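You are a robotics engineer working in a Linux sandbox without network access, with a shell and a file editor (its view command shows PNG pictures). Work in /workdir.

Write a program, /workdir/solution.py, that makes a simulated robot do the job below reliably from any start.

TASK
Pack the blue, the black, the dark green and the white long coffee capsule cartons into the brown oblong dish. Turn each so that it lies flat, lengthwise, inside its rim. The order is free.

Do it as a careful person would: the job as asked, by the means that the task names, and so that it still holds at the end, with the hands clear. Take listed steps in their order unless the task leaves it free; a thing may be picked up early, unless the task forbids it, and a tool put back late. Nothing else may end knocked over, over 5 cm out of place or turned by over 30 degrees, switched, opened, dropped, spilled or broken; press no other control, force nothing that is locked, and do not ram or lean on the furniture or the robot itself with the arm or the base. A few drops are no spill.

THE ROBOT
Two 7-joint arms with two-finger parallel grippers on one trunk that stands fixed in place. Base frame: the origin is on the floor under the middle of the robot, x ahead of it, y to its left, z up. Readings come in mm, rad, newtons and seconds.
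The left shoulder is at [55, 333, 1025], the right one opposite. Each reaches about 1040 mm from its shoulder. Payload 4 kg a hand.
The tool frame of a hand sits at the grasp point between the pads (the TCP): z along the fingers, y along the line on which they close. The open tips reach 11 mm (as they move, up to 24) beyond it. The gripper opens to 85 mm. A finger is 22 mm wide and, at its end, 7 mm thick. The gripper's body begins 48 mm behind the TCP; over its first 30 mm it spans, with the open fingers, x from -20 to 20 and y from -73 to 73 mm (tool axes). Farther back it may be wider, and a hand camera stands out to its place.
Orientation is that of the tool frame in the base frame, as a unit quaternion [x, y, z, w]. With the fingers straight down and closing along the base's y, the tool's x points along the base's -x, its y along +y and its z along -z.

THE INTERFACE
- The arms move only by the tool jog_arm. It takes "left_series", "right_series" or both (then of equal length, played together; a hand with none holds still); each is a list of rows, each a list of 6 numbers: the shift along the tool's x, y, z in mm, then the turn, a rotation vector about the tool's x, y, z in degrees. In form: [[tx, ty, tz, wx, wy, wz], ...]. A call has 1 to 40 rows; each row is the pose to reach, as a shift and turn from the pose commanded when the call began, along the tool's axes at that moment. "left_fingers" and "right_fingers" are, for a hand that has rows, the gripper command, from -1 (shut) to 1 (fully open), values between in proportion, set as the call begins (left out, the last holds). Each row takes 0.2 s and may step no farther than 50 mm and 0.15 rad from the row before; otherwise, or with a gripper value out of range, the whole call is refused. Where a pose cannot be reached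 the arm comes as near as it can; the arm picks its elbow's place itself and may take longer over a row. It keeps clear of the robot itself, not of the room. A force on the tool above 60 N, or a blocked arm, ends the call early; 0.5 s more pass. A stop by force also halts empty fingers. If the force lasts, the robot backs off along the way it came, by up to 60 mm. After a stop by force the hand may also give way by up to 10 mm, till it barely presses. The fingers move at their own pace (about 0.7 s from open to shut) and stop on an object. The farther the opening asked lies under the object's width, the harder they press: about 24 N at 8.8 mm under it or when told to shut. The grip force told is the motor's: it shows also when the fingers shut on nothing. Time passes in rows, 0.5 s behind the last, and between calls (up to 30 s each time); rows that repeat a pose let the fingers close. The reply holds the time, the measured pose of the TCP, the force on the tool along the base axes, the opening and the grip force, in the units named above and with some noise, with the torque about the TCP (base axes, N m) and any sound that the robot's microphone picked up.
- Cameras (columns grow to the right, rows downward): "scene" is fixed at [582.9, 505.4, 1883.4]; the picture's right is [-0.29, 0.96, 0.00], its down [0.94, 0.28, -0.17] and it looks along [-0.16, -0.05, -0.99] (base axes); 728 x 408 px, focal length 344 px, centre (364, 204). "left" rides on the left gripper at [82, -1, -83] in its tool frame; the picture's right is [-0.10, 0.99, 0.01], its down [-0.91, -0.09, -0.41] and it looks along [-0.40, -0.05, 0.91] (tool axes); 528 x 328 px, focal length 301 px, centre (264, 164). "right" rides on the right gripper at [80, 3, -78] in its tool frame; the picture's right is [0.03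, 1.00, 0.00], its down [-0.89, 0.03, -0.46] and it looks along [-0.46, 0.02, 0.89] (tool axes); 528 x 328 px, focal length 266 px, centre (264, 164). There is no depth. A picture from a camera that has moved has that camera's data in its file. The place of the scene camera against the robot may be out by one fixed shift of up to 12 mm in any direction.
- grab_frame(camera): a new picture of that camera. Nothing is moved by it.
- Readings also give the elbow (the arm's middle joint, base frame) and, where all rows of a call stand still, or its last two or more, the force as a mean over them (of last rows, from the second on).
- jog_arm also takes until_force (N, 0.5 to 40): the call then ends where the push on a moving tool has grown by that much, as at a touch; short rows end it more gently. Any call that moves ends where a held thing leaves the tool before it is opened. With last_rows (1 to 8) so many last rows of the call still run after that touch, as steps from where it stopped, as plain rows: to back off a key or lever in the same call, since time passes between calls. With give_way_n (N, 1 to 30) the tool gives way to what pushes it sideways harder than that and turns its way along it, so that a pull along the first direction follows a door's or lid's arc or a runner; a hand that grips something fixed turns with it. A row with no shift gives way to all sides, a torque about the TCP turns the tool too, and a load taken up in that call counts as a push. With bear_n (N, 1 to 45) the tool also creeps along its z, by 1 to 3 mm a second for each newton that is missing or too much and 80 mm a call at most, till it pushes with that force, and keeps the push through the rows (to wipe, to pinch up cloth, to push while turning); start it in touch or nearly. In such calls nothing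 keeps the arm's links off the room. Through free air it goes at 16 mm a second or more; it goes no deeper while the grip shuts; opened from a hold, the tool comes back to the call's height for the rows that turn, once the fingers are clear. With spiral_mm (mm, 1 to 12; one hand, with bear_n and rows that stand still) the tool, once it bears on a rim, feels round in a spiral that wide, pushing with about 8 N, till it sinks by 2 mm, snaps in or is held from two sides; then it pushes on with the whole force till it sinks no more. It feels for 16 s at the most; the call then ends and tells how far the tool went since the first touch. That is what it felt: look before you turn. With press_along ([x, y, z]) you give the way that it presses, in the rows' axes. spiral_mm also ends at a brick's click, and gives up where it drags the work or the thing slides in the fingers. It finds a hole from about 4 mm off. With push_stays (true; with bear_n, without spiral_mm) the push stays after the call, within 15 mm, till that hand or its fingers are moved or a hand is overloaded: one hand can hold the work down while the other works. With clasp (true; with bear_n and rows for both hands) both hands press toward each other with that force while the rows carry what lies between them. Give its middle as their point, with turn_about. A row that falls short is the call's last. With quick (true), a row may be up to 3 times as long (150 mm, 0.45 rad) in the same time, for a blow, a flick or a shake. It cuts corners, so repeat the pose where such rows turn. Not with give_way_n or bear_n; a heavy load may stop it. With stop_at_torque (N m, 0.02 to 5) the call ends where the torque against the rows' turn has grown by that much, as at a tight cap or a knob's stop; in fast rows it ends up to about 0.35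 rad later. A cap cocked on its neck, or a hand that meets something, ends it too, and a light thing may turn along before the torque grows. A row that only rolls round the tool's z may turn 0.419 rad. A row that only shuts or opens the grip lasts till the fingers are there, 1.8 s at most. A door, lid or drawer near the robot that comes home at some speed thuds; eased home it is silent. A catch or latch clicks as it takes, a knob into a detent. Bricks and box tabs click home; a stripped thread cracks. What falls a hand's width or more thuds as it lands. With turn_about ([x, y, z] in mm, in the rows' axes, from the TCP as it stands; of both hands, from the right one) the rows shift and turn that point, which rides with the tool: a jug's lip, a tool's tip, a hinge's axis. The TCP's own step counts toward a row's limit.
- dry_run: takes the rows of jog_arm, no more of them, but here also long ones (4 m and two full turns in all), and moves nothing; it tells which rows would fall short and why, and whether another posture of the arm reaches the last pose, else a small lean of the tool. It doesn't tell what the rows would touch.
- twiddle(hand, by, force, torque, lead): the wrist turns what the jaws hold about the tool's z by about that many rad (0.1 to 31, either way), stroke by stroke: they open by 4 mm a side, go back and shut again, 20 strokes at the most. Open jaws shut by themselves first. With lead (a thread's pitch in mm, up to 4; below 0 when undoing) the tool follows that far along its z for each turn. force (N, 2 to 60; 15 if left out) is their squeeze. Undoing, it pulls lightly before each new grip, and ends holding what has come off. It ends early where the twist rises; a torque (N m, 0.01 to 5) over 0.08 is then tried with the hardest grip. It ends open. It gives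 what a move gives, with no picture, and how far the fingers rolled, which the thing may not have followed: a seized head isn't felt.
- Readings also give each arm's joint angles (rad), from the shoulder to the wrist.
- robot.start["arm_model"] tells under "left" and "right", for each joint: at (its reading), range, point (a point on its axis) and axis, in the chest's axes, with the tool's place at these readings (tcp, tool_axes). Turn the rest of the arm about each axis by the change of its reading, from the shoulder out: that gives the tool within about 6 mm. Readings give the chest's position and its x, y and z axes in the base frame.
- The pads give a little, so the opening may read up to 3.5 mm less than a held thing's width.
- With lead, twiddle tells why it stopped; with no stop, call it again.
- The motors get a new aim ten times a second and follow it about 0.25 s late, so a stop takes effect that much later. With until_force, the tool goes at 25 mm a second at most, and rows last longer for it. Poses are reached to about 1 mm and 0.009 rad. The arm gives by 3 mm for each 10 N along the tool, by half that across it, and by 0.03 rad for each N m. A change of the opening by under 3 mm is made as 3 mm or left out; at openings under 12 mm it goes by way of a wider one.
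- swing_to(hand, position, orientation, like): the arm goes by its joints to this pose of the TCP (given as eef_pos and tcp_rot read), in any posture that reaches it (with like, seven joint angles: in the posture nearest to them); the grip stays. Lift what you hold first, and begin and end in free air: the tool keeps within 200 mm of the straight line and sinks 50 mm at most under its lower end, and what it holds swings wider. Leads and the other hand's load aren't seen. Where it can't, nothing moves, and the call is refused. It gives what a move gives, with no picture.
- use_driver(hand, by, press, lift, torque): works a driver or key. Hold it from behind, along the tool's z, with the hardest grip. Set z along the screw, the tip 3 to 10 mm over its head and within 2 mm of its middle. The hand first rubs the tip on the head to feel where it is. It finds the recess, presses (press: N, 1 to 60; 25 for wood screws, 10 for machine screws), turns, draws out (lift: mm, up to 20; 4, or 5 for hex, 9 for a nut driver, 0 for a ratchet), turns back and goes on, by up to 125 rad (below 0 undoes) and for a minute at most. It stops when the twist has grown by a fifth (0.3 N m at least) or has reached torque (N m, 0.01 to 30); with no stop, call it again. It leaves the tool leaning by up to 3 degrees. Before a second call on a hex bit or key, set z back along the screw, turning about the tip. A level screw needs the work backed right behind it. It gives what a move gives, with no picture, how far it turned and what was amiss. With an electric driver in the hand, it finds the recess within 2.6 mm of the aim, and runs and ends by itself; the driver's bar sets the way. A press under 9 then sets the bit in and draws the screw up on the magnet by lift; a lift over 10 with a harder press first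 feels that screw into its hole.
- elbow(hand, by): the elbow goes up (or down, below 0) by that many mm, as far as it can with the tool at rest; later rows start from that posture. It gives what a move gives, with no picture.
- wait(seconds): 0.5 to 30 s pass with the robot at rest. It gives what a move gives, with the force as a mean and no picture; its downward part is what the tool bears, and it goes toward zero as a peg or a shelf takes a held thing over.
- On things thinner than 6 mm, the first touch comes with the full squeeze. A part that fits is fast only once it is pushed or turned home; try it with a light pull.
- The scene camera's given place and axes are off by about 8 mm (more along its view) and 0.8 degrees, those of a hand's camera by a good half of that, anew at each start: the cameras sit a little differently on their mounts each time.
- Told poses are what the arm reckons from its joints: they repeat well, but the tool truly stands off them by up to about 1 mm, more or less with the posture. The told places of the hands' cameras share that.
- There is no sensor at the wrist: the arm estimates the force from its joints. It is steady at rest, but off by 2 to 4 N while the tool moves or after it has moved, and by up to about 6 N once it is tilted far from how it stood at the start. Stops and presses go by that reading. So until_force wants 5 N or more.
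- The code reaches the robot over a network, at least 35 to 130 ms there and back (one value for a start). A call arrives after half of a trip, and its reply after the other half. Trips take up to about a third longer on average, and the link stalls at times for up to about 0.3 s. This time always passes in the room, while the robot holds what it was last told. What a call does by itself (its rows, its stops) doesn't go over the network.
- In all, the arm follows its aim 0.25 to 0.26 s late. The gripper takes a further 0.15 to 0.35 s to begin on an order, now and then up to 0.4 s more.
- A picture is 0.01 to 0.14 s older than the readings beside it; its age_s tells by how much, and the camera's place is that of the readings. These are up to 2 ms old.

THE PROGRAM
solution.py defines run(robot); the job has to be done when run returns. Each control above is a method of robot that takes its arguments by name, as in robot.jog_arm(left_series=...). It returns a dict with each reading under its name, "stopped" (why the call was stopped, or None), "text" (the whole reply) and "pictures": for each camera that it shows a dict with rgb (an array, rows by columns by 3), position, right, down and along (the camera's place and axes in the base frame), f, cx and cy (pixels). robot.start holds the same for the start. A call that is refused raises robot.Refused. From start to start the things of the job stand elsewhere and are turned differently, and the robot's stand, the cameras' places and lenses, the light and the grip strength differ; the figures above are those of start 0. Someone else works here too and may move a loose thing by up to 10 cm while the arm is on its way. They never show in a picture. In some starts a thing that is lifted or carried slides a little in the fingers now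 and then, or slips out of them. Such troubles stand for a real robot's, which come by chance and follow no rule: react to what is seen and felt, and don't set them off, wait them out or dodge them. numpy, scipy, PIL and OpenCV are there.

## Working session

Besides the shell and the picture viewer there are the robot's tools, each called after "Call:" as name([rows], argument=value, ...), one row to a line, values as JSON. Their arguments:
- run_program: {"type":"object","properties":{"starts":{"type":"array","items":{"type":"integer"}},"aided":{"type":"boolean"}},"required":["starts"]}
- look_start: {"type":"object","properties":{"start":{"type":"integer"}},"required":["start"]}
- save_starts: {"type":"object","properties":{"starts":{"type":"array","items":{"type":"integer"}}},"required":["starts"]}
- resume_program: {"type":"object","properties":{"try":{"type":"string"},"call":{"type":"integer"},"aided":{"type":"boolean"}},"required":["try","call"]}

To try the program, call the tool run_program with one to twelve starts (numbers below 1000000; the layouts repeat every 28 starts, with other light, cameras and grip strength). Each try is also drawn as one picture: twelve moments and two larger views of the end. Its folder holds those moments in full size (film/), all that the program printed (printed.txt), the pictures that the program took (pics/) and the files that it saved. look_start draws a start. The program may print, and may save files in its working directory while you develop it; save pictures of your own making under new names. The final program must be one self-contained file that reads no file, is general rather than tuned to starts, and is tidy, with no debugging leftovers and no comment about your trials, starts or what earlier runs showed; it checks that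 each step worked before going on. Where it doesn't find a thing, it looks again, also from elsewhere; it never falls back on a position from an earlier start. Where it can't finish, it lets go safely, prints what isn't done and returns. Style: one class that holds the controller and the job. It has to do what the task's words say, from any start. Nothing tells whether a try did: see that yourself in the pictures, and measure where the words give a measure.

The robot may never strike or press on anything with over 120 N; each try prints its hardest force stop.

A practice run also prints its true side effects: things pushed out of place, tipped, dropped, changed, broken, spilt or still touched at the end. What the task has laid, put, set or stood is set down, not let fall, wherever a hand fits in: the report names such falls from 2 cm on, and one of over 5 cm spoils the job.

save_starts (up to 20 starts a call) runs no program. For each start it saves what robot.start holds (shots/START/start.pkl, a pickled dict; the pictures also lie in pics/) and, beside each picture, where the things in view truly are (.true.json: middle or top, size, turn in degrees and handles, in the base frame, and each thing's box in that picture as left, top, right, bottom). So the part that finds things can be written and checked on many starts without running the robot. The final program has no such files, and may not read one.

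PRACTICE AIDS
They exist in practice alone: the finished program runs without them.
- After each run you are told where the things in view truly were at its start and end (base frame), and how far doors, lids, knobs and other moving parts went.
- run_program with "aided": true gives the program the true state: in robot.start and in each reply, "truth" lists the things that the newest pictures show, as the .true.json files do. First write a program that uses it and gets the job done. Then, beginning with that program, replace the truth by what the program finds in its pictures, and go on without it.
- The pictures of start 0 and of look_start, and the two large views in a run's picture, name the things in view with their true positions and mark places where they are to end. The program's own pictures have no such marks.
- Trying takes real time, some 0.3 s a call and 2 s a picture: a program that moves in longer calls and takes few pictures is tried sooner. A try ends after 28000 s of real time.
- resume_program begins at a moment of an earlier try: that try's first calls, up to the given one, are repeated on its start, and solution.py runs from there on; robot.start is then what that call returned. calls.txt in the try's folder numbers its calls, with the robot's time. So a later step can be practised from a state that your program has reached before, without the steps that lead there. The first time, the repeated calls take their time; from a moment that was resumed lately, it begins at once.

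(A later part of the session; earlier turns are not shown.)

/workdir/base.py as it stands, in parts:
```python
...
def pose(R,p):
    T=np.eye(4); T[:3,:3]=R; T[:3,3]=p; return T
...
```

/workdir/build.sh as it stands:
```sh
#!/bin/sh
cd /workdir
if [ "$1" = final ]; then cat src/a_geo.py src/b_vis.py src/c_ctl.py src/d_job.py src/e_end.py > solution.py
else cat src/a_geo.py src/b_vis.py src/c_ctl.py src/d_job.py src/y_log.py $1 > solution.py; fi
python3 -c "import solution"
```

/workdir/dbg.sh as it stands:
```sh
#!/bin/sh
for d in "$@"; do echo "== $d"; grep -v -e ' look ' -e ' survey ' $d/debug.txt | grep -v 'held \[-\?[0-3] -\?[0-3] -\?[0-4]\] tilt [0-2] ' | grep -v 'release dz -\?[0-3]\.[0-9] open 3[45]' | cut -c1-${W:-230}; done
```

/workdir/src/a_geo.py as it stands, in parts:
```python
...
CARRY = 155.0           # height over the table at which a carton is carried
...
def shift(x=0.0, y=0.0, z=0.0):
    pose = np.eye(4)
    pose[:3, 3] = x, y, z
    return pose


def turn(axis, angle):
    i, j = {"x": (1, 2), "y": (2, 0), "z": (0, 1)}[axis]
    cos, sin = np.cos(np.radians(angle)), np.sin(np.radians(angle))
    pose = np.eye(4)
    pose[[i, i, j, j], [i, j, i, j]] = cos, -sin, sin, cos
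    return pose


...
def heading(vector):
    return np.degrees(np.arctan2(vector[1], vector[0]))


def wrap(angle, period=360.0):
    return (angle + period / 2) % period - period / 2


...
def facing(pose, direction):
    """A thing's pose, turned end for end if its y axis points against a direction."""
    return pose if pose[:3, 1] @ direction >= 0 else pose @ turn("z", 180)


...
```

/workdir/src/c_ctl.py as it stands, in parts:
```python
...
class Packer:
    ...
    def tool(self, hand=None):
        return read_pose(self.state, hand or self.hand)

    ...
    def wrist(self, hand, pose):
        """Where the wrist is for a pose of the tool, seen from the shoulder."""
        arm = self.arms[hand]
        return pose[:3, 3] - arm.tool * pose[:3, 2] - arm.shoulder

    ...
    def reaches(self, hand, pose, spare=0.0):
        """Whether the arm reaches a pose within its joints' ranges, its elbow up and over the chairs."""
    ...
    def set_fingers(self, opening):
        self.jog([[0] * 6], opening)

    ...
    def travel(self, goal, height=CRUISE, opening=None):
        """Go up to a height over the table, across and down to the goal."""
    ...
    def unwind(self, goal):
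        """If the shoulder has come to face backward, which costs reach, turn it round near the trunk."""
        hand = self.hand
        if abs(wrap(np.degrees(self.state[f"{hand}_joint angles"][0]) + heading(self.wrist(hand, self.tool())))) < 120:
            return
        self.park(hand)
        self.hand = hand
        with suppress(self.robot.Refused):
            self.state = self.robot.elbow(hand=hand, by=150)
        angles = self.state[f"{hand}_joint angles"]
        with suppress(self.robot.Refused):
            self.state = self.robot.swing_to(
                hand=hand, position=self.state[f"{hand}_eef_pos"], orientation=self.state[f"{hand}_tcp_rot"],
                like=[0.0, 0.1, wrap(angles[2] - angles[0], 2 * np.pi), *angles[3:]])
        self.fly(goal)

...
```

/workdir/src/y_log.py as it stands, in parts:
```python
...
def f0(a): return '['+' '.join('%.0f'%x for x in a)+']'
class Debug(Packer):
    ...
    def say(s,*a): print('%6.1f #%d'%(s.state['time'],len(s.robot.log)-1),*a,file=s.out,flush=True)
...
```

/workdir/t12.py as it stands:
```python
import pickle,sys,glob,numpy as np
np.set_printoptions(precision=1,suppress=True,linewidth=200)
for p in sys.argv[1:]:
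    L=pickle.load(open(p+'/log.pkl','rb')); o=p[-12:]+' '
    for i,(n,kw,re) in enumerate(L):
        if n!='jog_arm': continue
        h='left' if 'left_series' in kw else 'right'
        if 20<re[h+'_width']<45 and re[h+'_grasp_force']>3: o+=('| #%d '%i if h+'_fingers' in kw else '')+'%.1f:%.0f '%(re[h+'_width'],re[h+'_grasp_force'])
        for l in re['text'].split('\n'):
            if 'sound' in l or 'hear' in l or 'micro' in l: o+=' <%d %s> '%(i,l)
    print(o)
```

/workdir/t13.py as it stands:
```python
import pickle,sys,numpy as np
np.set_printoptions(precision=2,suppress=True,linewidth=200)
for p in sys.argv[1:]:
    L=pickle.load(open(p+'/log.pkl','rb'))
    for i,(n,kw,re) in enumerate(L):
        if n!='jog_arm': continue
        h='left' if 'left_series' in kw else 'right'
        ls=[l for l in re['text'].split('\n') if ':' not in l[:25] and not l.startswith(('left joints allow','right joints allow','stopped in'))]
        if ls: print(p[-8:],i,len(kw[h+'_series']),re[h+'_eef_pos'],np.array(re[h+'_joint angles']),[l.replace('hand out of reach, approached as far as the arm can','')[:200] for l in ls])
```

```bash
cd /workdir; python3 t12.py runs/012_*; python3 t13.py runs/012_*; W=220 ./dbg.sh runs/012_* | grep -v -e ' push ' -e 'cost [0-2]\.' -e END; grep -ho 'cpu.*' runs/012_*/debug.txt | tr '\n' ' '
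```

```text
012_start112 | #21 35.5:11 | #23 35.2:18 35.2:18 35.2:18 35.2:19 | #42 35.2:15 35.2:15 35.2:14 35.2:15 | #70 35.2:16 35.2:15 35.2:15 35.2:15 | #98 35.5:19 35.5:19 35.5:19 34.7:16 
012_start113 | #24 35.7:9 | #26 35.7:15 35.7:15 35.3:15 35.3:15 | #53 35.7:18 35.7:18 35.7:18 35.3:18 | #82 35.3:18 35.3:18 35.3:18 35.3:18 | #110 35.7:14 35.7:15 35.7:15 35.7:14 
012_start114 | #32 35.7:10 | #34 35.7:13 | #36 35.7:18 35.7:19 35.7:18 35.3:18 | #63 35.7:14 35.7:14 35.7:14 35.7:14 | #91 35.3:23 | #93 35.3:15 35.3:15 35.3:15 35.3:15 | #121 36.8:20 35.7:13 35.7:12 35.3:12 
012_start115 | #31 35.7:11 | #33 35.3:19 | #35 35.3:15 35.3:15 35.3:15 35.3:16 | #55 35.7:17 35.7:17 35.7:17 35.7:17 | #83 35.3:14 35.3:14 35.3:14 35.3:14 35.3:14 | #112 35.3:16 35.3:16 | #127 35.3:15 35.3:15 35.3:16 35.3:16 
012_start118 | #24 35.6:11 | #26 35.3:16 | #40 35.3:19 | #42 35.3:16 35.3:15 35.3:15 35.3:15 | #69 35.3:15 35.3:15 35.3:15 35.3:15 | #97 35.3:15 35.3:16  <99 heard: thud> | #112 35.3:15 35.3:15 35.3:15 35.3:16 | #140 35.3:16 35.3:15 35.3:15 35.3:16 
012_start119 | #20 35.5:8 | #22 35.5:13 | #24 35.2:19 35.2:19 35.2:18 35.2:19 | #43 35.5:13 | #45 35.5:17 | #59 35.2:17 35.2:17 35.2:17 35.2:17 35.2:16 | #88 35.5:17 35.5:17 35.2:13 35.2:13 | #116 35.2:13 35.2:13 35.2:13 35.2:13 
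012_start123 | #21 35.3:9 | #23 35.3:13 35.3:14 35.3:14 35.3:14 | #42 35.6:17 35.3:16 35.3:16 35.3:17 | #70 35.3:16 35.3:16 35.3:16 35.3:16 | #98 39.2:26 39.2:27 39.2:27 38.9:25 
012_start128 | #20 35.6:11 | #22 35.3:20 | #24 35.3:15 35.3:15 35.3:15 35.3:15 | #43 35.3:16 | #57 35.3:15 35.3:15 35.3:15 35.3:15 | #85 35.3:15 35.3:16 35.3:16 35.3:16 | #113 35.3:16 35.3:15 | #128 35.3:15 35.3:15 35.3:16 35.3:16 
012_start135 | #20 35.6:13 | #22 35.3:16 | #37 35.6:14 35.6:14 35.6:14 35.6:15 | #67 35.3:20 | #69 35.3:14 35.3:14 35.3:14 35.3:14 | #98 35.3:18 35.3:17 35.3:17 35.3:17 | #126 35.3:15 35.3:15 35.3:16 35.3:15 
012_start137 | #20 35.2:14 35.2:14 35.2:15 35.2:14 | #39 35.2:18 35.2:18 35.2:18 35.2:19 | #67 35.2:14 35.2:14 35.2:14 35.2:14 | #103 35.2:12 35.2:13 35.2:12 35.2:13 
012_start138 | #31 35.5:11 | #33 35.2:17 35.2:16 35.2:16 35.2:16 | #52 35.2:13 35.2:13 35.2:13 35.2:13 | #80 35.2:17 35.2:16 35.2:16 35.2:16 35.2:16 | #109 35.2:16 35.2:15 35.2:16 35.2:15 
012_start139 | #20 35.3:13 35.3:13  <22 heard: thud> | #35 35.3:14 35.3:14 35.3:15 35.3:15 | #66 35.3:16 35.3:15 35.3:16 35.3:15 35.3:16 | #95 35.6:18 35.3:18 35.3:17 35.3:18 | #123 35.6:17 35.6:18 35.6:17 35.3:16 
== runs/012_start112
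 198.3 #101   held [1 -1 -0] tilt 3 grip [-0 -1 21]
== runs/012_start113
  55.8 #19 UNWIND [-1.262, 0.175, 0.304] [('jog_arm', [-0.625, 0.066, -0.208]), ('elbow', [-0.628, 0.065, -0.206]), ('swing_to', [-0.073, 0.051, 0.391]), ('jog_arm', [-0.7, 0.246, 0.955])]
 115.6 #42 UNWIND [-1.052, 0.436, 0.232] [('jog_arm', [-0.517, 0.063, -0.087]), ('elbow', [-0.518, 0.065, -0.086]), ('swing_to', [-0.122, 0.054, 0.34]), ('jog_arm', [-1.117, 0.553, 0.831])]
 131.5 #48 UNWIND [-1.07, 0.581, 0.853] [('jog_arm', [-0.103, 0.045, 0.358]), ('elbow', [-0.105, 0.045, 0.358]), ('swing_to', [-0.105, 0.045, 0.358]), ('jog_arm', [-0.616, 0.565, 1.206])]
== runs/012_start114
  38.8 #17   UNCONFIRMED whi[629 -281 775] y-52 s0.93 e[56 -6 1]
  39.9 #18 SETBACK the white carton has moved /  []
  47.4 #22   strayed whi[629 -281 775] y-52 s0.93 e[59 -7 1] -> whi[660 -333 775] y127 s0.85 e[1 -0 1] | whi[659 -340 786] y126 t3 s0.84 e[6 -5 -10] | whi[660 -333 775] y127 s0.85 e[1 -0 1]
 115.2 #52 UNWIND [-1.161, 0.206, 0.127] [('jog_arm', [-0.648, 0.072, -0.23]), ('elbow', [-0.649, 0.07, -0.229]), ('swing_to', [-0.194, 0.058, 0.267]), ('jog_arm', [-1.251, 0.625, 0.705])]
 126.8 #58 UNWIND [-1.201, 0.66, 0.707] [('jog_arm', [-0.243, 0.056, 0.209]), ('elbow', [-0.244, 0.056, 0.209]), ('swing_to', [-0.056, 0.052, 0.412]), ('jog_arm', [-0.742, 0.449, 0.794])]
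== runs/012_start115
  54.7 #17   UNCONFIRMED blu[421 -711 776] y106 s0.96 e[33 -46 1]
  55.8 #18 SETBACK the blue carton has moved /  []
  74.5 #26   strayed blu[421 -711 776] y106 s0.96 e[56 -75 1] -> 
  95.1 #38   held [0 -0 -2] tilt 3 grip [26 0 21]
 244.7 #114 SETBACK the black carton slipped from the fingers / stopped in row 6 (right hand): the held thing left the tool; the comma []
 270.7 #130   held [0 0 -2] tilt 3 grip [-26 -0 21]
== runs/012_start118
  32.0 #13 UNWIND [-1.602, 0.323, -0.51] [('jog_arm', [-1.037, 0.101, -0.668]), ('elbow', [-1.038, 0.101, -0.668]), ('swing_to', [-0.194, 0.059, 0.269]), ('jog_arm', [-0.812, 0.812, 0.215])]
  56.8 #27 SETBACK the blue carton slipped from the fingers / stopped in row 4 (right hand): the held thing left the tool; the comma []
  89.5 #45   held [1 0 -7] tilt 0 grip [-0 0 20]
  93.4 #46 release dz 6.8 open 35.3 F 15 
 120.2 #58 UNWIND [-1.545, 0.485, 0.213] [('jog_arm', [-0.663, 0.073, -0.258]), ('elbow', [-0.665, 0.073, -0.257]), ('swing_to', [-0.14, 0.058, 0.316]), ('jog_arm', [-0.967, 0.679, 0.71])]
 135.8 #64 UNWIND [-0.937, 0.672, 0.709] [('jog_arm', [-0.079, 0.059, 0.393]), ('elbow', [-0.08, 0.061, 0.394]), ('swing_to', [-0.08, 0.061, 0.394]), ('jog_arm', [-1.206, 0.915, 1.061])]
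 204.6 #99 SETBACK the white carton slipped from the fingers / stopped in row 11 (right hand): the held thing left the tool; the comm ['heard: thud']
 211.3 #103   strayed whi~[311 -626 775] y71 s0.00 e[9 51 -1] -> 
 294.2 #144 release dz 4.8 open 35.3 F 16 
== runs/012_start119
  89.4 #46 SETBACK the dark green carton slipped from the fingers / stopped in row 4 (left hand): the held thing left the tool; the comman []
 172.2 #91   held [0 -1 -7] tilt 0 grip [-1 0 20]
 175.8 #92 release dz 10.3 open 35.2 F 13 
== runs/012_start123
 176.6 #93 carry left whi[465 1007 770] y-29 s0.96 e[0 -0 1] cost 5.9 [0 -6 19] [16 0] open 54 
 190.9 #101   held [-0 -1 1] tilt 15 grip [0 0 21]
 194.8 #102 release dz 3.4 open 38.9 F 25 
== runs/012_start128
  93.0 #44 SETBACK the dark green carton slipped from the fingers / stopped in row 4 (left hand): the held thing left the tool; the comman []
 183.3 #88   held [-1 0 -7] tilt 1 grip [0 0 20]
 187.0 #89 release dz 9.0 open 35.3 F 16 
 233.1 #115 SETBACK the blue carton slipped from the fingers / stopped in row 4 (left hand): the held thing left the tool; the comman []
== runs/012_start135
  59.7 #23 SETBACK the blue carton slipped from the fingers /  []
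 146.1 #53   UNCONFIRMED bla[672 271 770] y-85 s0.91 e[57 12 1]
 147.2 #54 SETBACK the black carton has moved /  []
 169.8 #62   strayed bla[672 271 770] y-85 s0.91 e[70 15 1] -> 
 189.8 #72   held [-1 -1 -6] tilt 1 grip [0 -1 20]
 193.7 #73 release dz 6.0 open 35.3 F 14 
 247.2 #102 release dz 4.4 open 35.3 F 17 
 256.4 #108   strayed whi[580 662 776] y-124 s0.00 e[0 -0 1]P -> whi[579 662 776] y56 s0.72 e[0 -1 1]P | whi[579 662 776] y56 s0.72 e[0 -1 1]P | whi[579 662 776] y-124 s0.72 e[-0 1 1]P
 300.1 #129   held [0 -0 -9] tilt 1 grip [-1 -0 20]
 303.8 #130 release dz 8.5 open 35.3 F 15 
== runs/012_start137
 190.5 #92 UNWIND [-1.194, 0.949, 0.246] [('jog_arm', [-0.445, 0.056, 0.0]), ('elbow', [-0.445, 0.058, 0.0]), ('swing_to', [-0.042, 0.051, 0.435]), ('jog_arm', [-0.794, 0.339, 0.819])]
 202.6 #98 UNWIND [-0.845, 0.417, 0.742] [('jog_arm', [-0.068, 0.054, 0.408]), ('elbow', [-0.07, 0.054, 0.408]), ('swing_to', [-0.07, 0.054, 0.408]), ('jog_arm', [-0.897, 0.819, 0.665])]
 216.2 #106   held [1 -0 -6] tilt 0 grip [-0 0 20]
 219.9 #107 release dz 8.4 open 35.2 F 13 
== runs/012_start138
  38.7 #17   UNCONFIRMED blu[448 889 774] y-136 s0.99 e[12 55 -0]
  39.9 #18 SETBACK the blue carton has moved /  []
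  54.2 #26   strayed blu[448 889 774] y-136 s0.99 e[21 95 -0] -> 
== runs/012_start139
  48.1 #22 SETBACK the white carton slipped from the fingers / stopped in row 5 (left hand): the held thing left the tool; the comman ['heard: thud']
  57.2 #26   strayed whi~[118 911 777] y-71 s0.00 e[-4 43 0] -> whi[160 929 777] y108 s0.81 e[1 3 0]
  80.8 #38   held [1 -0 -4] tilt 90 grip [0 -0 20]
  84.8 #39 release dz 5.1 open 35.3 F 15 
 105.1 #51   UNCONFIRMED blu[781 312 777] y161 s1.00 e[-55 -5 1]
 106.3 #52 SETBACK the blue carton has moved /  []
 114.6 #57   strayed whi[598 740 783] y-129 s0.86 e[1 -0 0]P -> whi[598 739 783] y50 s0.78 e[-1 0 0]P | whi[598 739 783] y50 s0.78 e[-1 0 0]P
 125.3 #61   strayed blu[781 312 777] y161 s1.00 e[-97 -10 0] -> blu[877 289 777] y-19 s0.84 e[-1 0 0] | blu[879 292 785] y-17 t5 s0.81 e[-2 -3 -8]
 182.5 #90 carry left dar[439 1111 777] y38 s0.97 e[-2 -0 0] cost 3.3 [-26 -2 23] [4 -26] open 55 
 197.1 #98   held [-2 1 -1] tilt 3 grip [-26 0 24]
 234.6 #118 carry left bla[881 692 777] y-122 s0.92 e[1 -1 0] cost 4.8 [77 -2 23] [4 26] open 55 
cpu 25 cpu 73 cpu 33 cpu 60 cpu 42 cpu 28 cpu 25 cpu 51 cpu 73 cpu 26 cpu 30 cpu 37 
```

```bash
cd /workdir && python3 - <<'EOF'
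p='src/c_ctl.py'; s=open(p).read()
s=s.replace('''        if abs(wrap(np.degrees(self.state[f"{hand}_joint angles"][0]) + heading(self.wrist(hand, self.tool())))) < 120:
''','''        if self.state[f"{hand}_joint angles"][1] > -0.35:
''').replace("has come to face backward","has come to bend backward")
open(p,'w').write(s)
EOF
cat > src/x_drop.py <<'EOF'
class Debug(Debug):
    n=0; rng=None
    def lay(s,targets):
        if s.rng is None:
            s.rng=np.random.default_rng(int(s.robot.start['pictures']['scene']['rgb'].sum())); s.when=s.rng.integers(1,5)
        s.n+=1
        if s.n==s.when:
            g=np.linalg.inv(s.held.pose); now=s.tool()@s.held.pose
            for k in range(50):
                off=s.rng.uniform(-1,1,3)*[110,110,50]
                P=facing(s.dish.pose@shift(off[0],off[1],145)@turn('z',off[2]),now[:3,1])@g
                if s.reaches(s.hand,P,4): break
            s.say('DROP',s.n,f0(off)); s.travel(P,height=CARRY); s.set_fingers(45)
        return super().lay(targets)
EOF
./build.sh src/x_drop.py
```

```text
(no output)
```

Call:
run_program(starts=[140,141,142,144,147,148,149,151,152,153,155,157], aided=true)

```text
start 140: the program ran to its end; ended at 258 s after 125 calls; force stops 0; side effects: none; picture: runs/013_start140/film.png
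truly, at the start (base frame, mm): coffee capsule box middle [378.0, 892.0, 776.0], turned 131.0 degrees; gratin dish top [469.0, 496.0, 764.0], turned 137.0 degrees; coffee capsule box middle [725.0, 200.0, 776.0], turned -115.0 degrees; coffee capsule box middle [766.0, 475.0, 776.0], turned 4.0 degrees; coffee capsule box middle [139.0, 627.0, 776.0], turned -132.0 degrees; candlestick middle [238.0, 940.0, 828.0], turned 89.0 degrees; wine glass middle [162.0, 1156.0, 825.0], turned 122.0 degrees
truly, at the end (base frame, mm): coffee capsule box middle [506.0, 463.0, 782.0], turned 137.0 degrees; gratin dish top [469.0, 496.0, 764.0], turned 137.0 degrees; coffee capsule box middle [481.0, 489.0, 782.0], turned -43.0 degrees; coffee capsule box middle [431.0, 534.0, 782.0], turned -43.0 degrees; coffee capsule box middle [533.0, 439.0, 782.0], turned 137.0 degrees; gratin dish middle [469.0, 496.0, 785.0], turned 137.0 degrees
Setback: the white carton slipped from the fingers.
Done: all four cartons lie flat and lengthwise in the dish.

start 141: the program ran to its end; ended at 298 s after 124 calls; force stops 0; side effects: none; picture: runs/013_start141/film.png
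truly, at the start (base frame, mm): coffee capsule box middle [209.0, -781.0, 782.0], turned -28.0 degrees; gratin dish top [511.0, -573.0, 770.0], turned -16.0 degrees; coffee capsule box middle [659.0, -325.0, 782.0], turned -132.0 degrees; coffee capsule box middle [117.0, -717.0, 782.0], turned 134.0 degrees; coffee capsule box middle [513.0, -205.0, 782.0], turned 133.0 degrees
truly, at the end (base frame, mm): coffee capsule box middle [522.0, -579.0, 788.0], turned -16.0 degrees; gratin dish top [511.0, -573.0, 770.0], turned -16.0 degrees; coffee capsule box middle [558.0, -586.0, 788.0], turned 164.0 degrees; coffee capsule box middle [592.0, -597.0, 788.0], turned -17.0 degrees; coffee capsule box middle [460.0, -561.0, 788.0], turned 164.0 degrees; gratin dish middle [511.0, -573.0, 792.0], turned -16.0 degrees
Setback: the blue carton slipped from the fingers.
Done: all four cartons lie flat and lengthwise in the dish.

start 142: the program ran to its end; ended at 327 s after 163 calls; force stops 0; side effects: none; picture: runs/013_start142/film.png
truly, at the start (base frame, mm): coffee capsule box middle [229.0, -772.0, 776.0], turned -137.0 degrees; gratin dish top [600.0, -500.0, 764.0], turned 45.0 degrees; coffee capsule box middle [379.0, -665.0, 776.0], turned 111.0 degrees; coffee capsule box middle [811.0, -206.0, 776.0], turned 20.0 degrees; coffee capsule box middle [629.0, -280.0, 776.0], turned -142.0 degrees; water carafe middle [150.0, -1103.0, 853.0], turned 41.0 degrees
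truly, at the end (base frame, mm): coffee capsule box middle [609.0, -492.0, 782.0], turned -134.0 degrees; gratin dish top [600.0, -500.0, 764.0], turned 45.0 degrees; coffee capsule box middle [634.0, -466.0, 782.0], turned -134.0 degrees; coffee capsule box middle [563.0, -541.0, 782.0], turned 46.0 degrees; coffee capsule box middle [660.0, -441.0, 782.0], turned -134.0 degrees; gratin dish middle [600.0, -500.0, 786.0], turned 45.0 degrees
Setback: the black carton has moved.
Setback: the black carton slipped from the fingers.
Setback: the black carton slipped from the fingers.
Setback: the blue carton slipped from the fingers.
Done: all four cartons lie flat and lengthwise in the dish.

start 144: the program ran to its end; ended at 928 s after 452 calls; force stops 0; side effects: none; picture: runs/013_start144/film.png
truly, at the start (base frame, mm): coffee capsule box middle [813.0, -464.0, 777.0], turned -34.0 degrees; gratin dish top [476.0, -495.0, 765.0], turned 55.0 degrees; coffee capsule box middle [687.0, -137.0, 777.0], turned 151.0 degrees; coffee capsule box middle [159.0, -770.0, 777.0], turned 156.0 degrees; coffee capsule box middle [386.0, -927.0, 777.0], turned -147.0 degrees; gratin dish middle [476.0, -495.0, 786.0], turned 55.0 degrees
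truly, at the end (base frame, mm): coffee capsule box middle [442.0, -545.0, 783.0], turned 55.0 degrees; gratin dish top [476.0, -495.0, 765.0], turned 55.0 degrees; coffee capsule box middle [523.0, -428.0, 783.0], turned -125.0 degrees; coffee capsule box middle [504.0, -459.0, 783.0], turned -125.0 degrees; coffee capsule box middle [484.0, -489.0, 783.0], turned -91.0 degrees; gratin dish middle [476.0, -495.0, 786.0], turned 55.0 degrees
Setback: the blue carton slipped from the fingers.
Setback: the fingers met something on their way down.
Setback: the blue carton slipped from the fingers.
Setback: the dish is not where it was seen.
Setback: the white carton slipped from the fingers.
Setback: the dish is not where it was seen.
Setback: the white carton could not be laid in.
Setback: the white carton could not be laid in.
Setback: the white carton could not be laid in.
Setback: the white carton slipped from the fingers.
Setback: the white carton could not be laid in.
Setback: the white carton could not be laid in.
Setback: the white carton slipped from the fingers.
Setback: the dish is not where it was seen.
Setback: the white carton slipped from the fingers.
Done: all four cartons lie flat and lengthwise in the dish.

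start 147: the program ran to its end; ended at 290 s after 140 calls; force stops 0; side effects: none; picture: runs/013_start147/film.png
truly, at the start (base frame, mm): coffee capsule box middle [227.0, 721.0, 785.0], turned -99.0 degrees; gratin dish top [492.0, 432.0, 773.0], turned 133.0 degrees; coffee capsule box middle [725.0, 326.0, 785.0], turned 95.0 degrees; coffee capsule box middle [800.0, 105.0, 785.0], turned -58.0 degrees; coffee capsule box middle [177.0, 590.0, 785.0], turned -137.0 degrees; candlestick middle [324.0, 848.0, 837.0], turned 149.0 degrees; clementine middle [139.0, 1005.0, 805.0], turned 114.0 degrees; fruit bowl middle [142.0, 1007.0, 803.0], turned 114.0 degrees
truly, at the end (base frame, mm): coffee capsule box middle [526.0, 397.0, 791.0], turned 133.0 degrees; gratin dish top [492.0, 432.0, 773.0], turned 133.0 degrees; coffee capsule box middle [551.0, 371.0, 791.0], turned 133.0 degrees; coffee capsule box middle [458.0, 473.0, 791.0], turned -47.0 degrees; coffee capsule box middle [502.0, 424.0, 791.0], turned 133.0 degrees; gratin dish middle [492.0, 432.0, 794.0], turned 133.0 degrees
Setback: the dark green carton slipped from the fingers.
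Setback: the blue carton slipped from the fingers.
Done: all four cartons lie flat and lengthwise in the dish.

start 148: the program ran to its end; ended at 238 s after 124 calls; force stops 0; side effects: none; picture: runs/013_start148/film.png
truly, at the start (base frame, mm): coffee capsule box middle [848.0, 239.0, 783.0], turned -169.0 degrees; gratin dish top [465.0, 481.0, 771.0], turned 140.0 degrees; coffee capsule box middle [136.0, 668.0, 783.0], turned -131.0 degrees; coffee capsule box middle [647.0, 195.0, 783.0], turned -112.0 degrees; coffee capsule box middle [339.0, 734.0, 783.0], turned -121.0 degrees; gratin dish middle [465.0, 481.0, 793.0], turned 140.0 degrees
truly, at the end (base frame, mm): coffee capsule box middle [424.0, 515.0, 789.0], turned 140.0 degrees; gratin dish top [465.0, 481.0, 771.0], turned 140.0 degrees; coffee capsule box middle [530.0, 427.0, 789.0], turned 140.0 degrees; coffee capsule box middle [503.0, 450.0, 789.0], turned -40.0 degrees; coffee capsule box middle [475.0, 473.0, 789.0], turned 140.0 degrees; gratin dish middle [465.0, 481.0, 793.0], turned 140.0 degrees
Setback: the white carton slipped from the fingers.
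Done: all four cartons lie flat and lengthwise in the dish.

start 149: the program ran to its end; ended at 253 s after 127 calls; force stops 0; side effects: none; picture: runs/013_start149/film.png
truly, at the start (base frame, mm): coffee capsule box middle [536.0, -885.0, 769.0], turned 128.0 degrees; gratin dish top [526.0, -512.0, 757.0], turned 48.0 degrees; coffee capsule box middle [185.0, -788.0, 769.0], turned 135.0 degrees; coffee capsule box middle [816.0, -417.0, 769.0], turned 131.0 degrees; coffee capsule box middle [715.0, -152.0, 769.0], turned -64.0 degrees; gratin dish middle [526.0, -512.0, 778.0], turned 48.0 degrees
truly, at the end (base frame, mm): coffee capsule box middle [531.0, -506.0, 775.0], turned -131.0 degrees; gratin dish top [526.0, -512.0, 757.0], turned 48.0 degrees; coffee capsule box middle [581.0, -453.0, 775.0], turned -132.0 degrees; coffee capsule box middle [488.0, -556.0, 775.0], turned -132.0 degrees; coffee capsule box middle [557.0, -480.0, 775.0], turned 48.0 degrees; gratin dish middle [526.0, -512.0, 778.0], turned 48.0 degrees
Setback: the white carton slipped from the fingers.
Done: all four cartons lie flat and lengthwise in the dish.

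start 151: the program ran to its end; ended at 307 s after 142 calls; force stops 0; side effects: none; picture: runs/013_start151/film.png
truly, at the start (base frame, mm): coffee capsule box middle [829.0, 654.0, 771.0], turned 124.0 degrees; gratin dish top [501.0, 701.0, 759.0], turned -137.0 degrees; coffee capsule box middle [233.0, 856.0, 771.0], turned 60.0 degrees; coffee capsule box middle [743.0, 418.0, 771.0], turned -135.0 degrees; coffee capsule box middle [465.0, 1007.0, 771.0], turned 60.0 degrees; gratin dish middle [501.0, 701.0, 781.0], turned -137.0 degrees
truly, at the end (base frame, mm): coffee capsule box middle [511.0, 710.0, 777.0], turned -137.0 degrees; gratin dish top [501.0, 701.0, 759.0], turned -137.0 degrees; coffee capsule box middle [565.0, 758.0, 777.0], turned 43.0 degrees; coffee capsule box middle [538.0, 734.0, 777.0], turned -137.0 degrees; coffee capsule box middle [461.0, 662.0, 777.0], turned 44.0 degrees; gratin dish middle [501.0, 701.0, 781.0], turned -137.0 degrees
Setback: the dark green carton slipped from the fingers.
Setback: the blue carton has moved.
Setback: the dish has moved.
Done: all four cartons lie flat and lengthwise in the dish.

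start 152: the program ran to its end; ended at 243 s after 117 calls; force stops 0; side effects: none; picture: runs/013_start152/film.png
truly, at the start (base frame, mm): coffee capsule box middle [189.0, 635.0, 774.0], turned -148.0 degrees; gratin dish top [504.0, 549.0, 762.0], turned 133.0 degrees; coffee capsule box middle [666.0, 252.0, 774.0], turned -111.0 degrees; coffee capsule box middle [482.0, 921.0, 774.0], turned -77.0 degrees; coffee capsule box middle [834.0, 150.0, 774.0], turned -58.0 degrees; gratin dish middle [504.0, 549.0, 783.0], turned 133.0 degrees
truly, at the end (base frame, mm): coffee capsule box middle [553.0, 474.0, 780.0], turned -47.0 degrees; gratin dish top [505.0, 546.0, 762.0], turned 133.0 degrees; coffee capsule box middle [537.0, 508.0, 780.0], turned -47.0 degrees; coffee capsule box middle [514.0, 536.0, 780.0], turned -47.0 degrees; coffee capsule box middle [470.0, 586.0, 780.0], turned -48.0 degrees; gratin dish middle [505.0, 546.0, 783.0], turned 133.0 degrees
Setback: the black carton slipped from the fingers.
Setback: the blue carton has moved.
Done: all four cartons lie flat and lengthwise in the dish.

start 153: the program ran to its end; ended at 351 s after 163 calls; force stops 0; side effects: none; picture: runs/013_start153/film.png
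truly, at the start (base frame, mm): coffee capsule box middle [567.0, -220.0, 784.0], turned 104.0 degrees; gratin dish top [454.0, -466.0, 772.0], turned 47.0 degrees; coffee capsule box middle [379.0, -738.0, 784.0], turned 41.0 degrees; coffee capsule box middle [31.0, -709.0, 784.0], turned -52.0 degrees; coffee capsule box middle [719.0, -341.0, 784.0], turned 90.0 degrees; gratin dish middle [454.0, -466.0, 793.0], turned 47.0 degrees; wine glass middle [570.0, -942.0, 833.0], turned 27.0 degrees
truly, at the end (base frame, mm): coffee capsule box middle [462.0, -460.0, 790.0], turned 47.0 degrees; gratin dish top [454.0, -466.0, 772.0], turned 47.0 degrees; coffee capsule box middle [417.0, -510.0, 790.0], turned -133.0 degrees; coffee capsule box middle [510.0, -406.0, 790.0], turned 47.0 degrees; coffee capsule box middle [486.0, -434.0, 790.0], turned 47.0 degrees; gratin dish middle [454.0, -466.0, 793.0], turned 47.0 degrees
Setback: the dark green carton slipped from the fingers.
Setback: a carton is not to be seen on the table; it may lie in the dish.
Setback: a carton is not to be seen on the table; it may lie in the dish.
Done: all four cartons lie flat and lengthwise in the dish.

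start 155: the program ran to its end; ended at 252 s after 124 calls; force stops 0; side effects: none; picture: runs/013_start155/film.png
truly, at the start (base frame, mm): coffee capsule box middle [335.0, 902.0, 785.0], turned -154.0 degrees; gratin dish top [696.0, 641.0, 773.0], turned -48.0 degrees; coffee capsule box middle [857.0, 367.0, 785.0], turned -140.0 degrees; coffee capsule box middle [602.0, 911.0, 785.0], turned 68.0 degrees; coffee capsule box middle [1021.0, 501.0, 785.0], turned 136.0 degrees
truly, at the end (base frame, mm): coffee capsule box middle [754.0, 579.0, 791.0], turned 133.0 degrees; gratin dish top [696.0, 641.0, 773.0], turned -48.0 degrees; coffee capsule box middle [730.0, 606.0, 791.0], turned -47.0 degrees; coffee capsule box middle [704.0, 632.0, 791.0], turned 133.0 degrees; coffee capsule box middle [655.0, 685.0, 791.0], turned 135.0 degrees
Setback: the black carton slipped from the fingers.
Done: all four cartons lie flat and lengthwise in the dish.

start 157: the program ran to its end; ended at 311 s after 144 calls; force stops 0; side effects: none; picture: runs/013_start157/film.png
truly, at the start (base frame, mm): coffee capsule box middle [931.0, 457.0, 783.0], turned -144.0 degrees; gratin dish top [661.0, 796.0, 771.0], turned -145.0 degrees; coffee capsule box middle [479.0, 1071.0, 783.0], turned -45.0 degrees; coffee capsule box middle [797.0, 337.0, 783.0], turned -116.0 degrees; coffee capsule box middle [408.0, 716.0, 783.0], turned -123.0 degrees
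truly, at the end (base frame, mm): coffee capsule box middle [616.0, 763.0, 789.0], turned 34.0 degrees; gratin dish top [661.0, 796.0, 771.0], turned -145.0 degrees; coffee capsule box middle [672.0, 803.0, 789.0], turned -144.0 degrees; coffee capsule box middle [703.0, 821.0, 789.0], turned 36.0 degrees; coffee capsule box middle [731.0, 844.0, 789.0], turned -144.0 degrees
Setback: the dark green carton slipped from the fingers.
Done: all four cartons lie flat and lengthwise in the dish.
```

```bash
cd /workdir; W=260 ./dbg.sh runs/013_start153 runs/013_start144 | grep -v -e END | cut -c1-250
```

```text
== runs/013_start153
  38.5 #15 carry right blu[31 -711 781] y38 s0.98 e[2 1 3] cost 0.2 [0 0 20] [0 0] open 54 
  86.2 #38 carry right whi[720 -342 781] y-179 s0.92 e[1 -1 3] cost 0.3 [0 0 20] [0 0] open 54 
 112.1 #53 push [-104 -19]
 136.6 #66 carry right bla[569 -220 781] y14 s0.91 e[-2 -0 3] cost 0.3 [0 0 20] [0 0] open 53 
 163.9 #81 push [-104 -31]
 187.7 #94 carry right dar[380 -740 781] y131 s0.98 e[2 -1 3] cost 0.2 [0 0 20] [0 0] open 54 
 198.7 #100 DROP 4 [50 95 -37]
 203.5 #102 SETBACK the dark green carton slipped from the fingers /  ['heard: thud']
 208.4 #106   strayed blu[511 -407 787] y-42 s0.91 e[-2 0 3]P -> 
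 208.4 #106   strayed bla[463 -461 787] y-42 s0.89 e[-1 -0 3]P -> 
 208.4 #106   strayed whi[487 -435 787] y-42 s0.89 e[-2 -0 3]P -> 
 208.4 #106   strayed dar~[556 -433 787] y101 s0.00 e[3 8 52] -> 
 228.9 #111 SETBACK a carton is not to be seen on the table; it may lie in the dish /  []
 238.6 #117   strayed blu[511 -407 787] y-42 s0.74 e[-2 -0 3]P -> blu[512 -407 787] y-42 s0.73 e[-2 -0 3]P
 238.6 #117   strayed bla[463 -461 787] y-42 s0.65 e[-1 -0 3]P -> 
 238.6 #117   strayed whi[488 -434 787] y-42 s0.59 e[-1 -1 3]P -> 
 238.6 #117   strayed mis~[455 -470 787] y-42 s0.00 e[-1 12 3] -> 
 253.6 #120 SETBACK a carton is not to be seen on the table; it may lie in the dish /  []
 260.6 #124   strayed blu[511 -407 787] y-42 s0.73 e[-2 -0 3]P -> whi[491 -439 787] y137 s0.77 e[7 0 3]P | whi[487 -435 787] y-43 s0.75 e[-1 -0 3]P | whi[487 -435 787] y138 s0.75 e[1 0 3]P
 260.6 #124   strayed bla[463 -461 787] y-43 s0.71 e[-1 0 3]P -> dar[549 -433 832] y-88 t4 s0.91 e[-2 -1 7]
 260.6 #124   strayed mis~[455 -469 787] y-42 s0.00 e[-1 12 3] -> whi[491 -439 787] y137 s0.77 e[7 0 3]P | whi[487 -435 787] y-43 s0.75 e[-1 -0 3]P
 274.3 #129 carry right dar[550 -432 832] y-88 t4 s0.88 e[-1 -1 7] cost 10.5 [0 0 20] [0 0] open 54 ASIDE
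 299.1 #137 release dz -4.3 open 35.2 F 16 
 309.0 #143   strayed bla[463 -461 787] y-42 s0.73 e[-1 0 3]P -> whi[487 -435 787] y138 s0.88 e[1 1 3]P | whi[487 -435 787] y-42 s0.88 e[-1 -1 3]P | whi[487 -435 787] y-42 s0.88 e[-1 -0 3]P
 319.6 #147 carry right dar[380 -742 781] y-49 s0.98 e[-1 1 3] cost 0.7 [-26 0 20] [0 0] open 54 
== runs/013_start144
  37.8 #15 carry right blu[159 -771 775] y67 s1.00 e[1 1 2] cost 0.2 [0 0 20] [0 0] open 55 
  57.8 #24 SETBACK the blue carton slipped from the fingers / stopped in row 4 (right hand): the held thing left the tool; the comma []
  79.7 #32 carry right blu[162 -771 775] y67 s1.00 e[1 0 2] cost 0.3 [0 0 20] [0 0] open 55 
  94.7 #37 SETBACK the fingers met something on their way down /  []
 111.5 #45 carry right dar[687 -138 775] y-118 s0.99 e[-0 -1 2] cost 0.7 [0 0 20] [0 0] open 55 
 153.7 #64   strayed blu[162 -771 775] y67 s1.00 e[-71 20 2] -> 
 153.7 #64 carry right blu[116 -830 775] y67 s0.97 e[1 0 2] cost 0.3 [0 0 20] [0 0] open 55 
 166.0 #70 DROP 2 [15 -87 -46]
 171.2 #72 SETBACK the blue carton slipped from the fingers /  ['heard: thud']
 177.5 #76   strayed blu~[438 -579 781] y98 s0.00 e[17 -44 31] -> 
 188.6 #81 carry right whi[386 -928 775] y-56 s0.99 e[-1 0 2] cost 0.5 [0 0 20] [0 0] open 55 
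 212.3 #95 SETBACK the dish is not where it was seen /  []
 242.3 #108 carry right whi[387 -928 775] y-56 s1.01 e[-1 0 2] cost 0.7 [-26 0 20] [0 0] open 55 
 253.1 #114 SETBACK the white carton slipped from the fingers / stopped in row 4 (right hand): the held thing left the tool; the comma []
 273.5 #123 carry right whi[386 -924 775] y-56 s1.00 e[-1 1 2] cost 0.4 [0 0 20] [0 0] open 55 
 298.8 #137 SETBACK the dish is not where it was seen /  []
 307.3 #139 release dz 7.9 open 35.2 F 16 
 326.9 #151 carry right whi[386 -924 775] y-56 s0.97 e[-1 -1 2] cost 0.6 [0 0 20] [0 0] open 55 
 354.2 #165   strayed dar[511 -445 781] y-35 s0.96 e[-1 0 2]P -> 
 363.1 #169 SETBACK the white carton could not be laid in /  []
 371.1 #171 release dz 9.5 open 35.2 F 16 
 391.9 #182 carry right whi[386 -926 775] y-55 s1.00 e[-2 1 2] cost 0.6 [0 0 20] [0 0] open 55 
 419.9 #196   strayed dar[512 -446 781] y-35 s0.92 e[-1 0 2]P -> 
 429.6 #200 SETBACK the white carton could not be laid in /  []
 458.9 #213 carry right whi[384 -926 775] y-55 s1.01 e[-0 1 2] cost 0.9 [26 0 20] [0 0] open 55 
 473.7 #221   held [-0 0 -3] tilt 4 grip [26 0 20]
 482.5 #227   strayed dar[511 -446 781] y-34 s0.97 e[0 1 2]P -> 
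 489.7 #229   held [0 0 -8] tilt 9 grip [26 0 20]
 491.9 #231 SETBACK the white carton could not be laid in /  []
 500.2 #233 release dz 6.0 open 35.2 F 16 
 522.2 #244 carry right whi[384 -925 775] y-55 s0.99 e[-0 -0 2] cost 0.3 [0 0 20] [0 0] open 55 
 533.3 #250 SETBACK the white carton slipped from the fingers / stopped in row 4 (right hand): the held thing left the tool; the comma []
 550.8 #259 carry right whi[380 -928 775] y-55 s0.96 e[-1 1 2] cost 0.4 [0 0 20] [0 0] open 55 
 575.2 #273   strayed dar[512 -445 781] y-35 s0.94 e[-1 -0 2]P -> 
 583.8 #277 SETBACK the white carton could not be laid in /  []
 591.9 #279 release dz 6.4 open 35.2 F 15 
 610.2 #290 carry right whi[379 -929 775] y125 s1.00 e[1 -0 2] cost 0.8 [0 0 20] [0 0] open 55 
 635.2 #304   strayed dar[511 -446 781] y-35 s0.91 e[-0 1 2]P -> 
 641.6 #306   held [0 0 -13] tilt 4 grip [-1 0 20]
 643.8 #308 SETBACK the white carton could not be laid in /  []
 652.2 #311 release dz 18.8 open 35.2 F 16 
 673.5 #322 carry right whi[378 -929 775] y125 s1.00 e[1 -1 2] cost 0.6 [0 0 20] [0 0] open 55 
 686.6 #329 SETBACK the white carton slipped from the fingers / stopped in row 6 (right hand): the held thing left the tool; the comma ['heard: thud']
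 702.6 #338   strayed whi~[381 -914 775] y126 s0.00 e[-9 65 2] -> 
 702.6 #338 carry right whi[334 -960 775] y126 s0.95 e[1 -0 2] cost 0.7 [0 0 20] [0 0] open 55 
 720.0 #346   held [1 0 -2] tilt 90 grip [0 0 20]
 727.1 #352 SETBACK the dish is not where it was seen /  []
 736.0 #354 release dz 14.3 open 35.2 F 16 
 755.1 #365 carry right whi[331 -957 775] y126 s1.00 e[1 -1 2] cost 0.7 [26 0 20] [0 0] open 55 
 769.1 #372 SETBACK the white carton slipped from the fingers / stopped in row 13 (right hand): the held thing left the tool; the comm ['heard: thud']
 775.3 #376   strayed whi~[422 -673 775] y138 s0.00 e[-31 66 2] -> blu[484 -555 812] y-65 t14 s0.97 e[0 -1 -0] | blu[484 -556 812] y115 t14 s0.97 e[0 1 -0] | blu[484 -556 812] y115 t14 s0.97 e[0 1 0]
 783.3 #380 carry right blu[484 -557 812] y-65 t14 s0.99 e[-1 -0 -0] cost 0.5 [0 0 20] [0 0] open 55 
 813.3 #395 push [-104 -17]
 837.4 #408 carry right whi[399 -743 775] y135 s0.98 e[-0 -1 2] cost 0.8 [0 0 20] [0 10] open 55 
 851.9 #416   held [-0 -0 -5] tilt 90 grip [-0 -0 20]
 855.6 #417 release dz 7.2 open 35.2 F 16 
 864.3 #423 push [-104 -35]
 890.8 #436 carry right bla[814 -464 775] y-124 s0.90 e[1 -1 2] cost 2.5 [0 -1 18] [4 18] open 55 
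```

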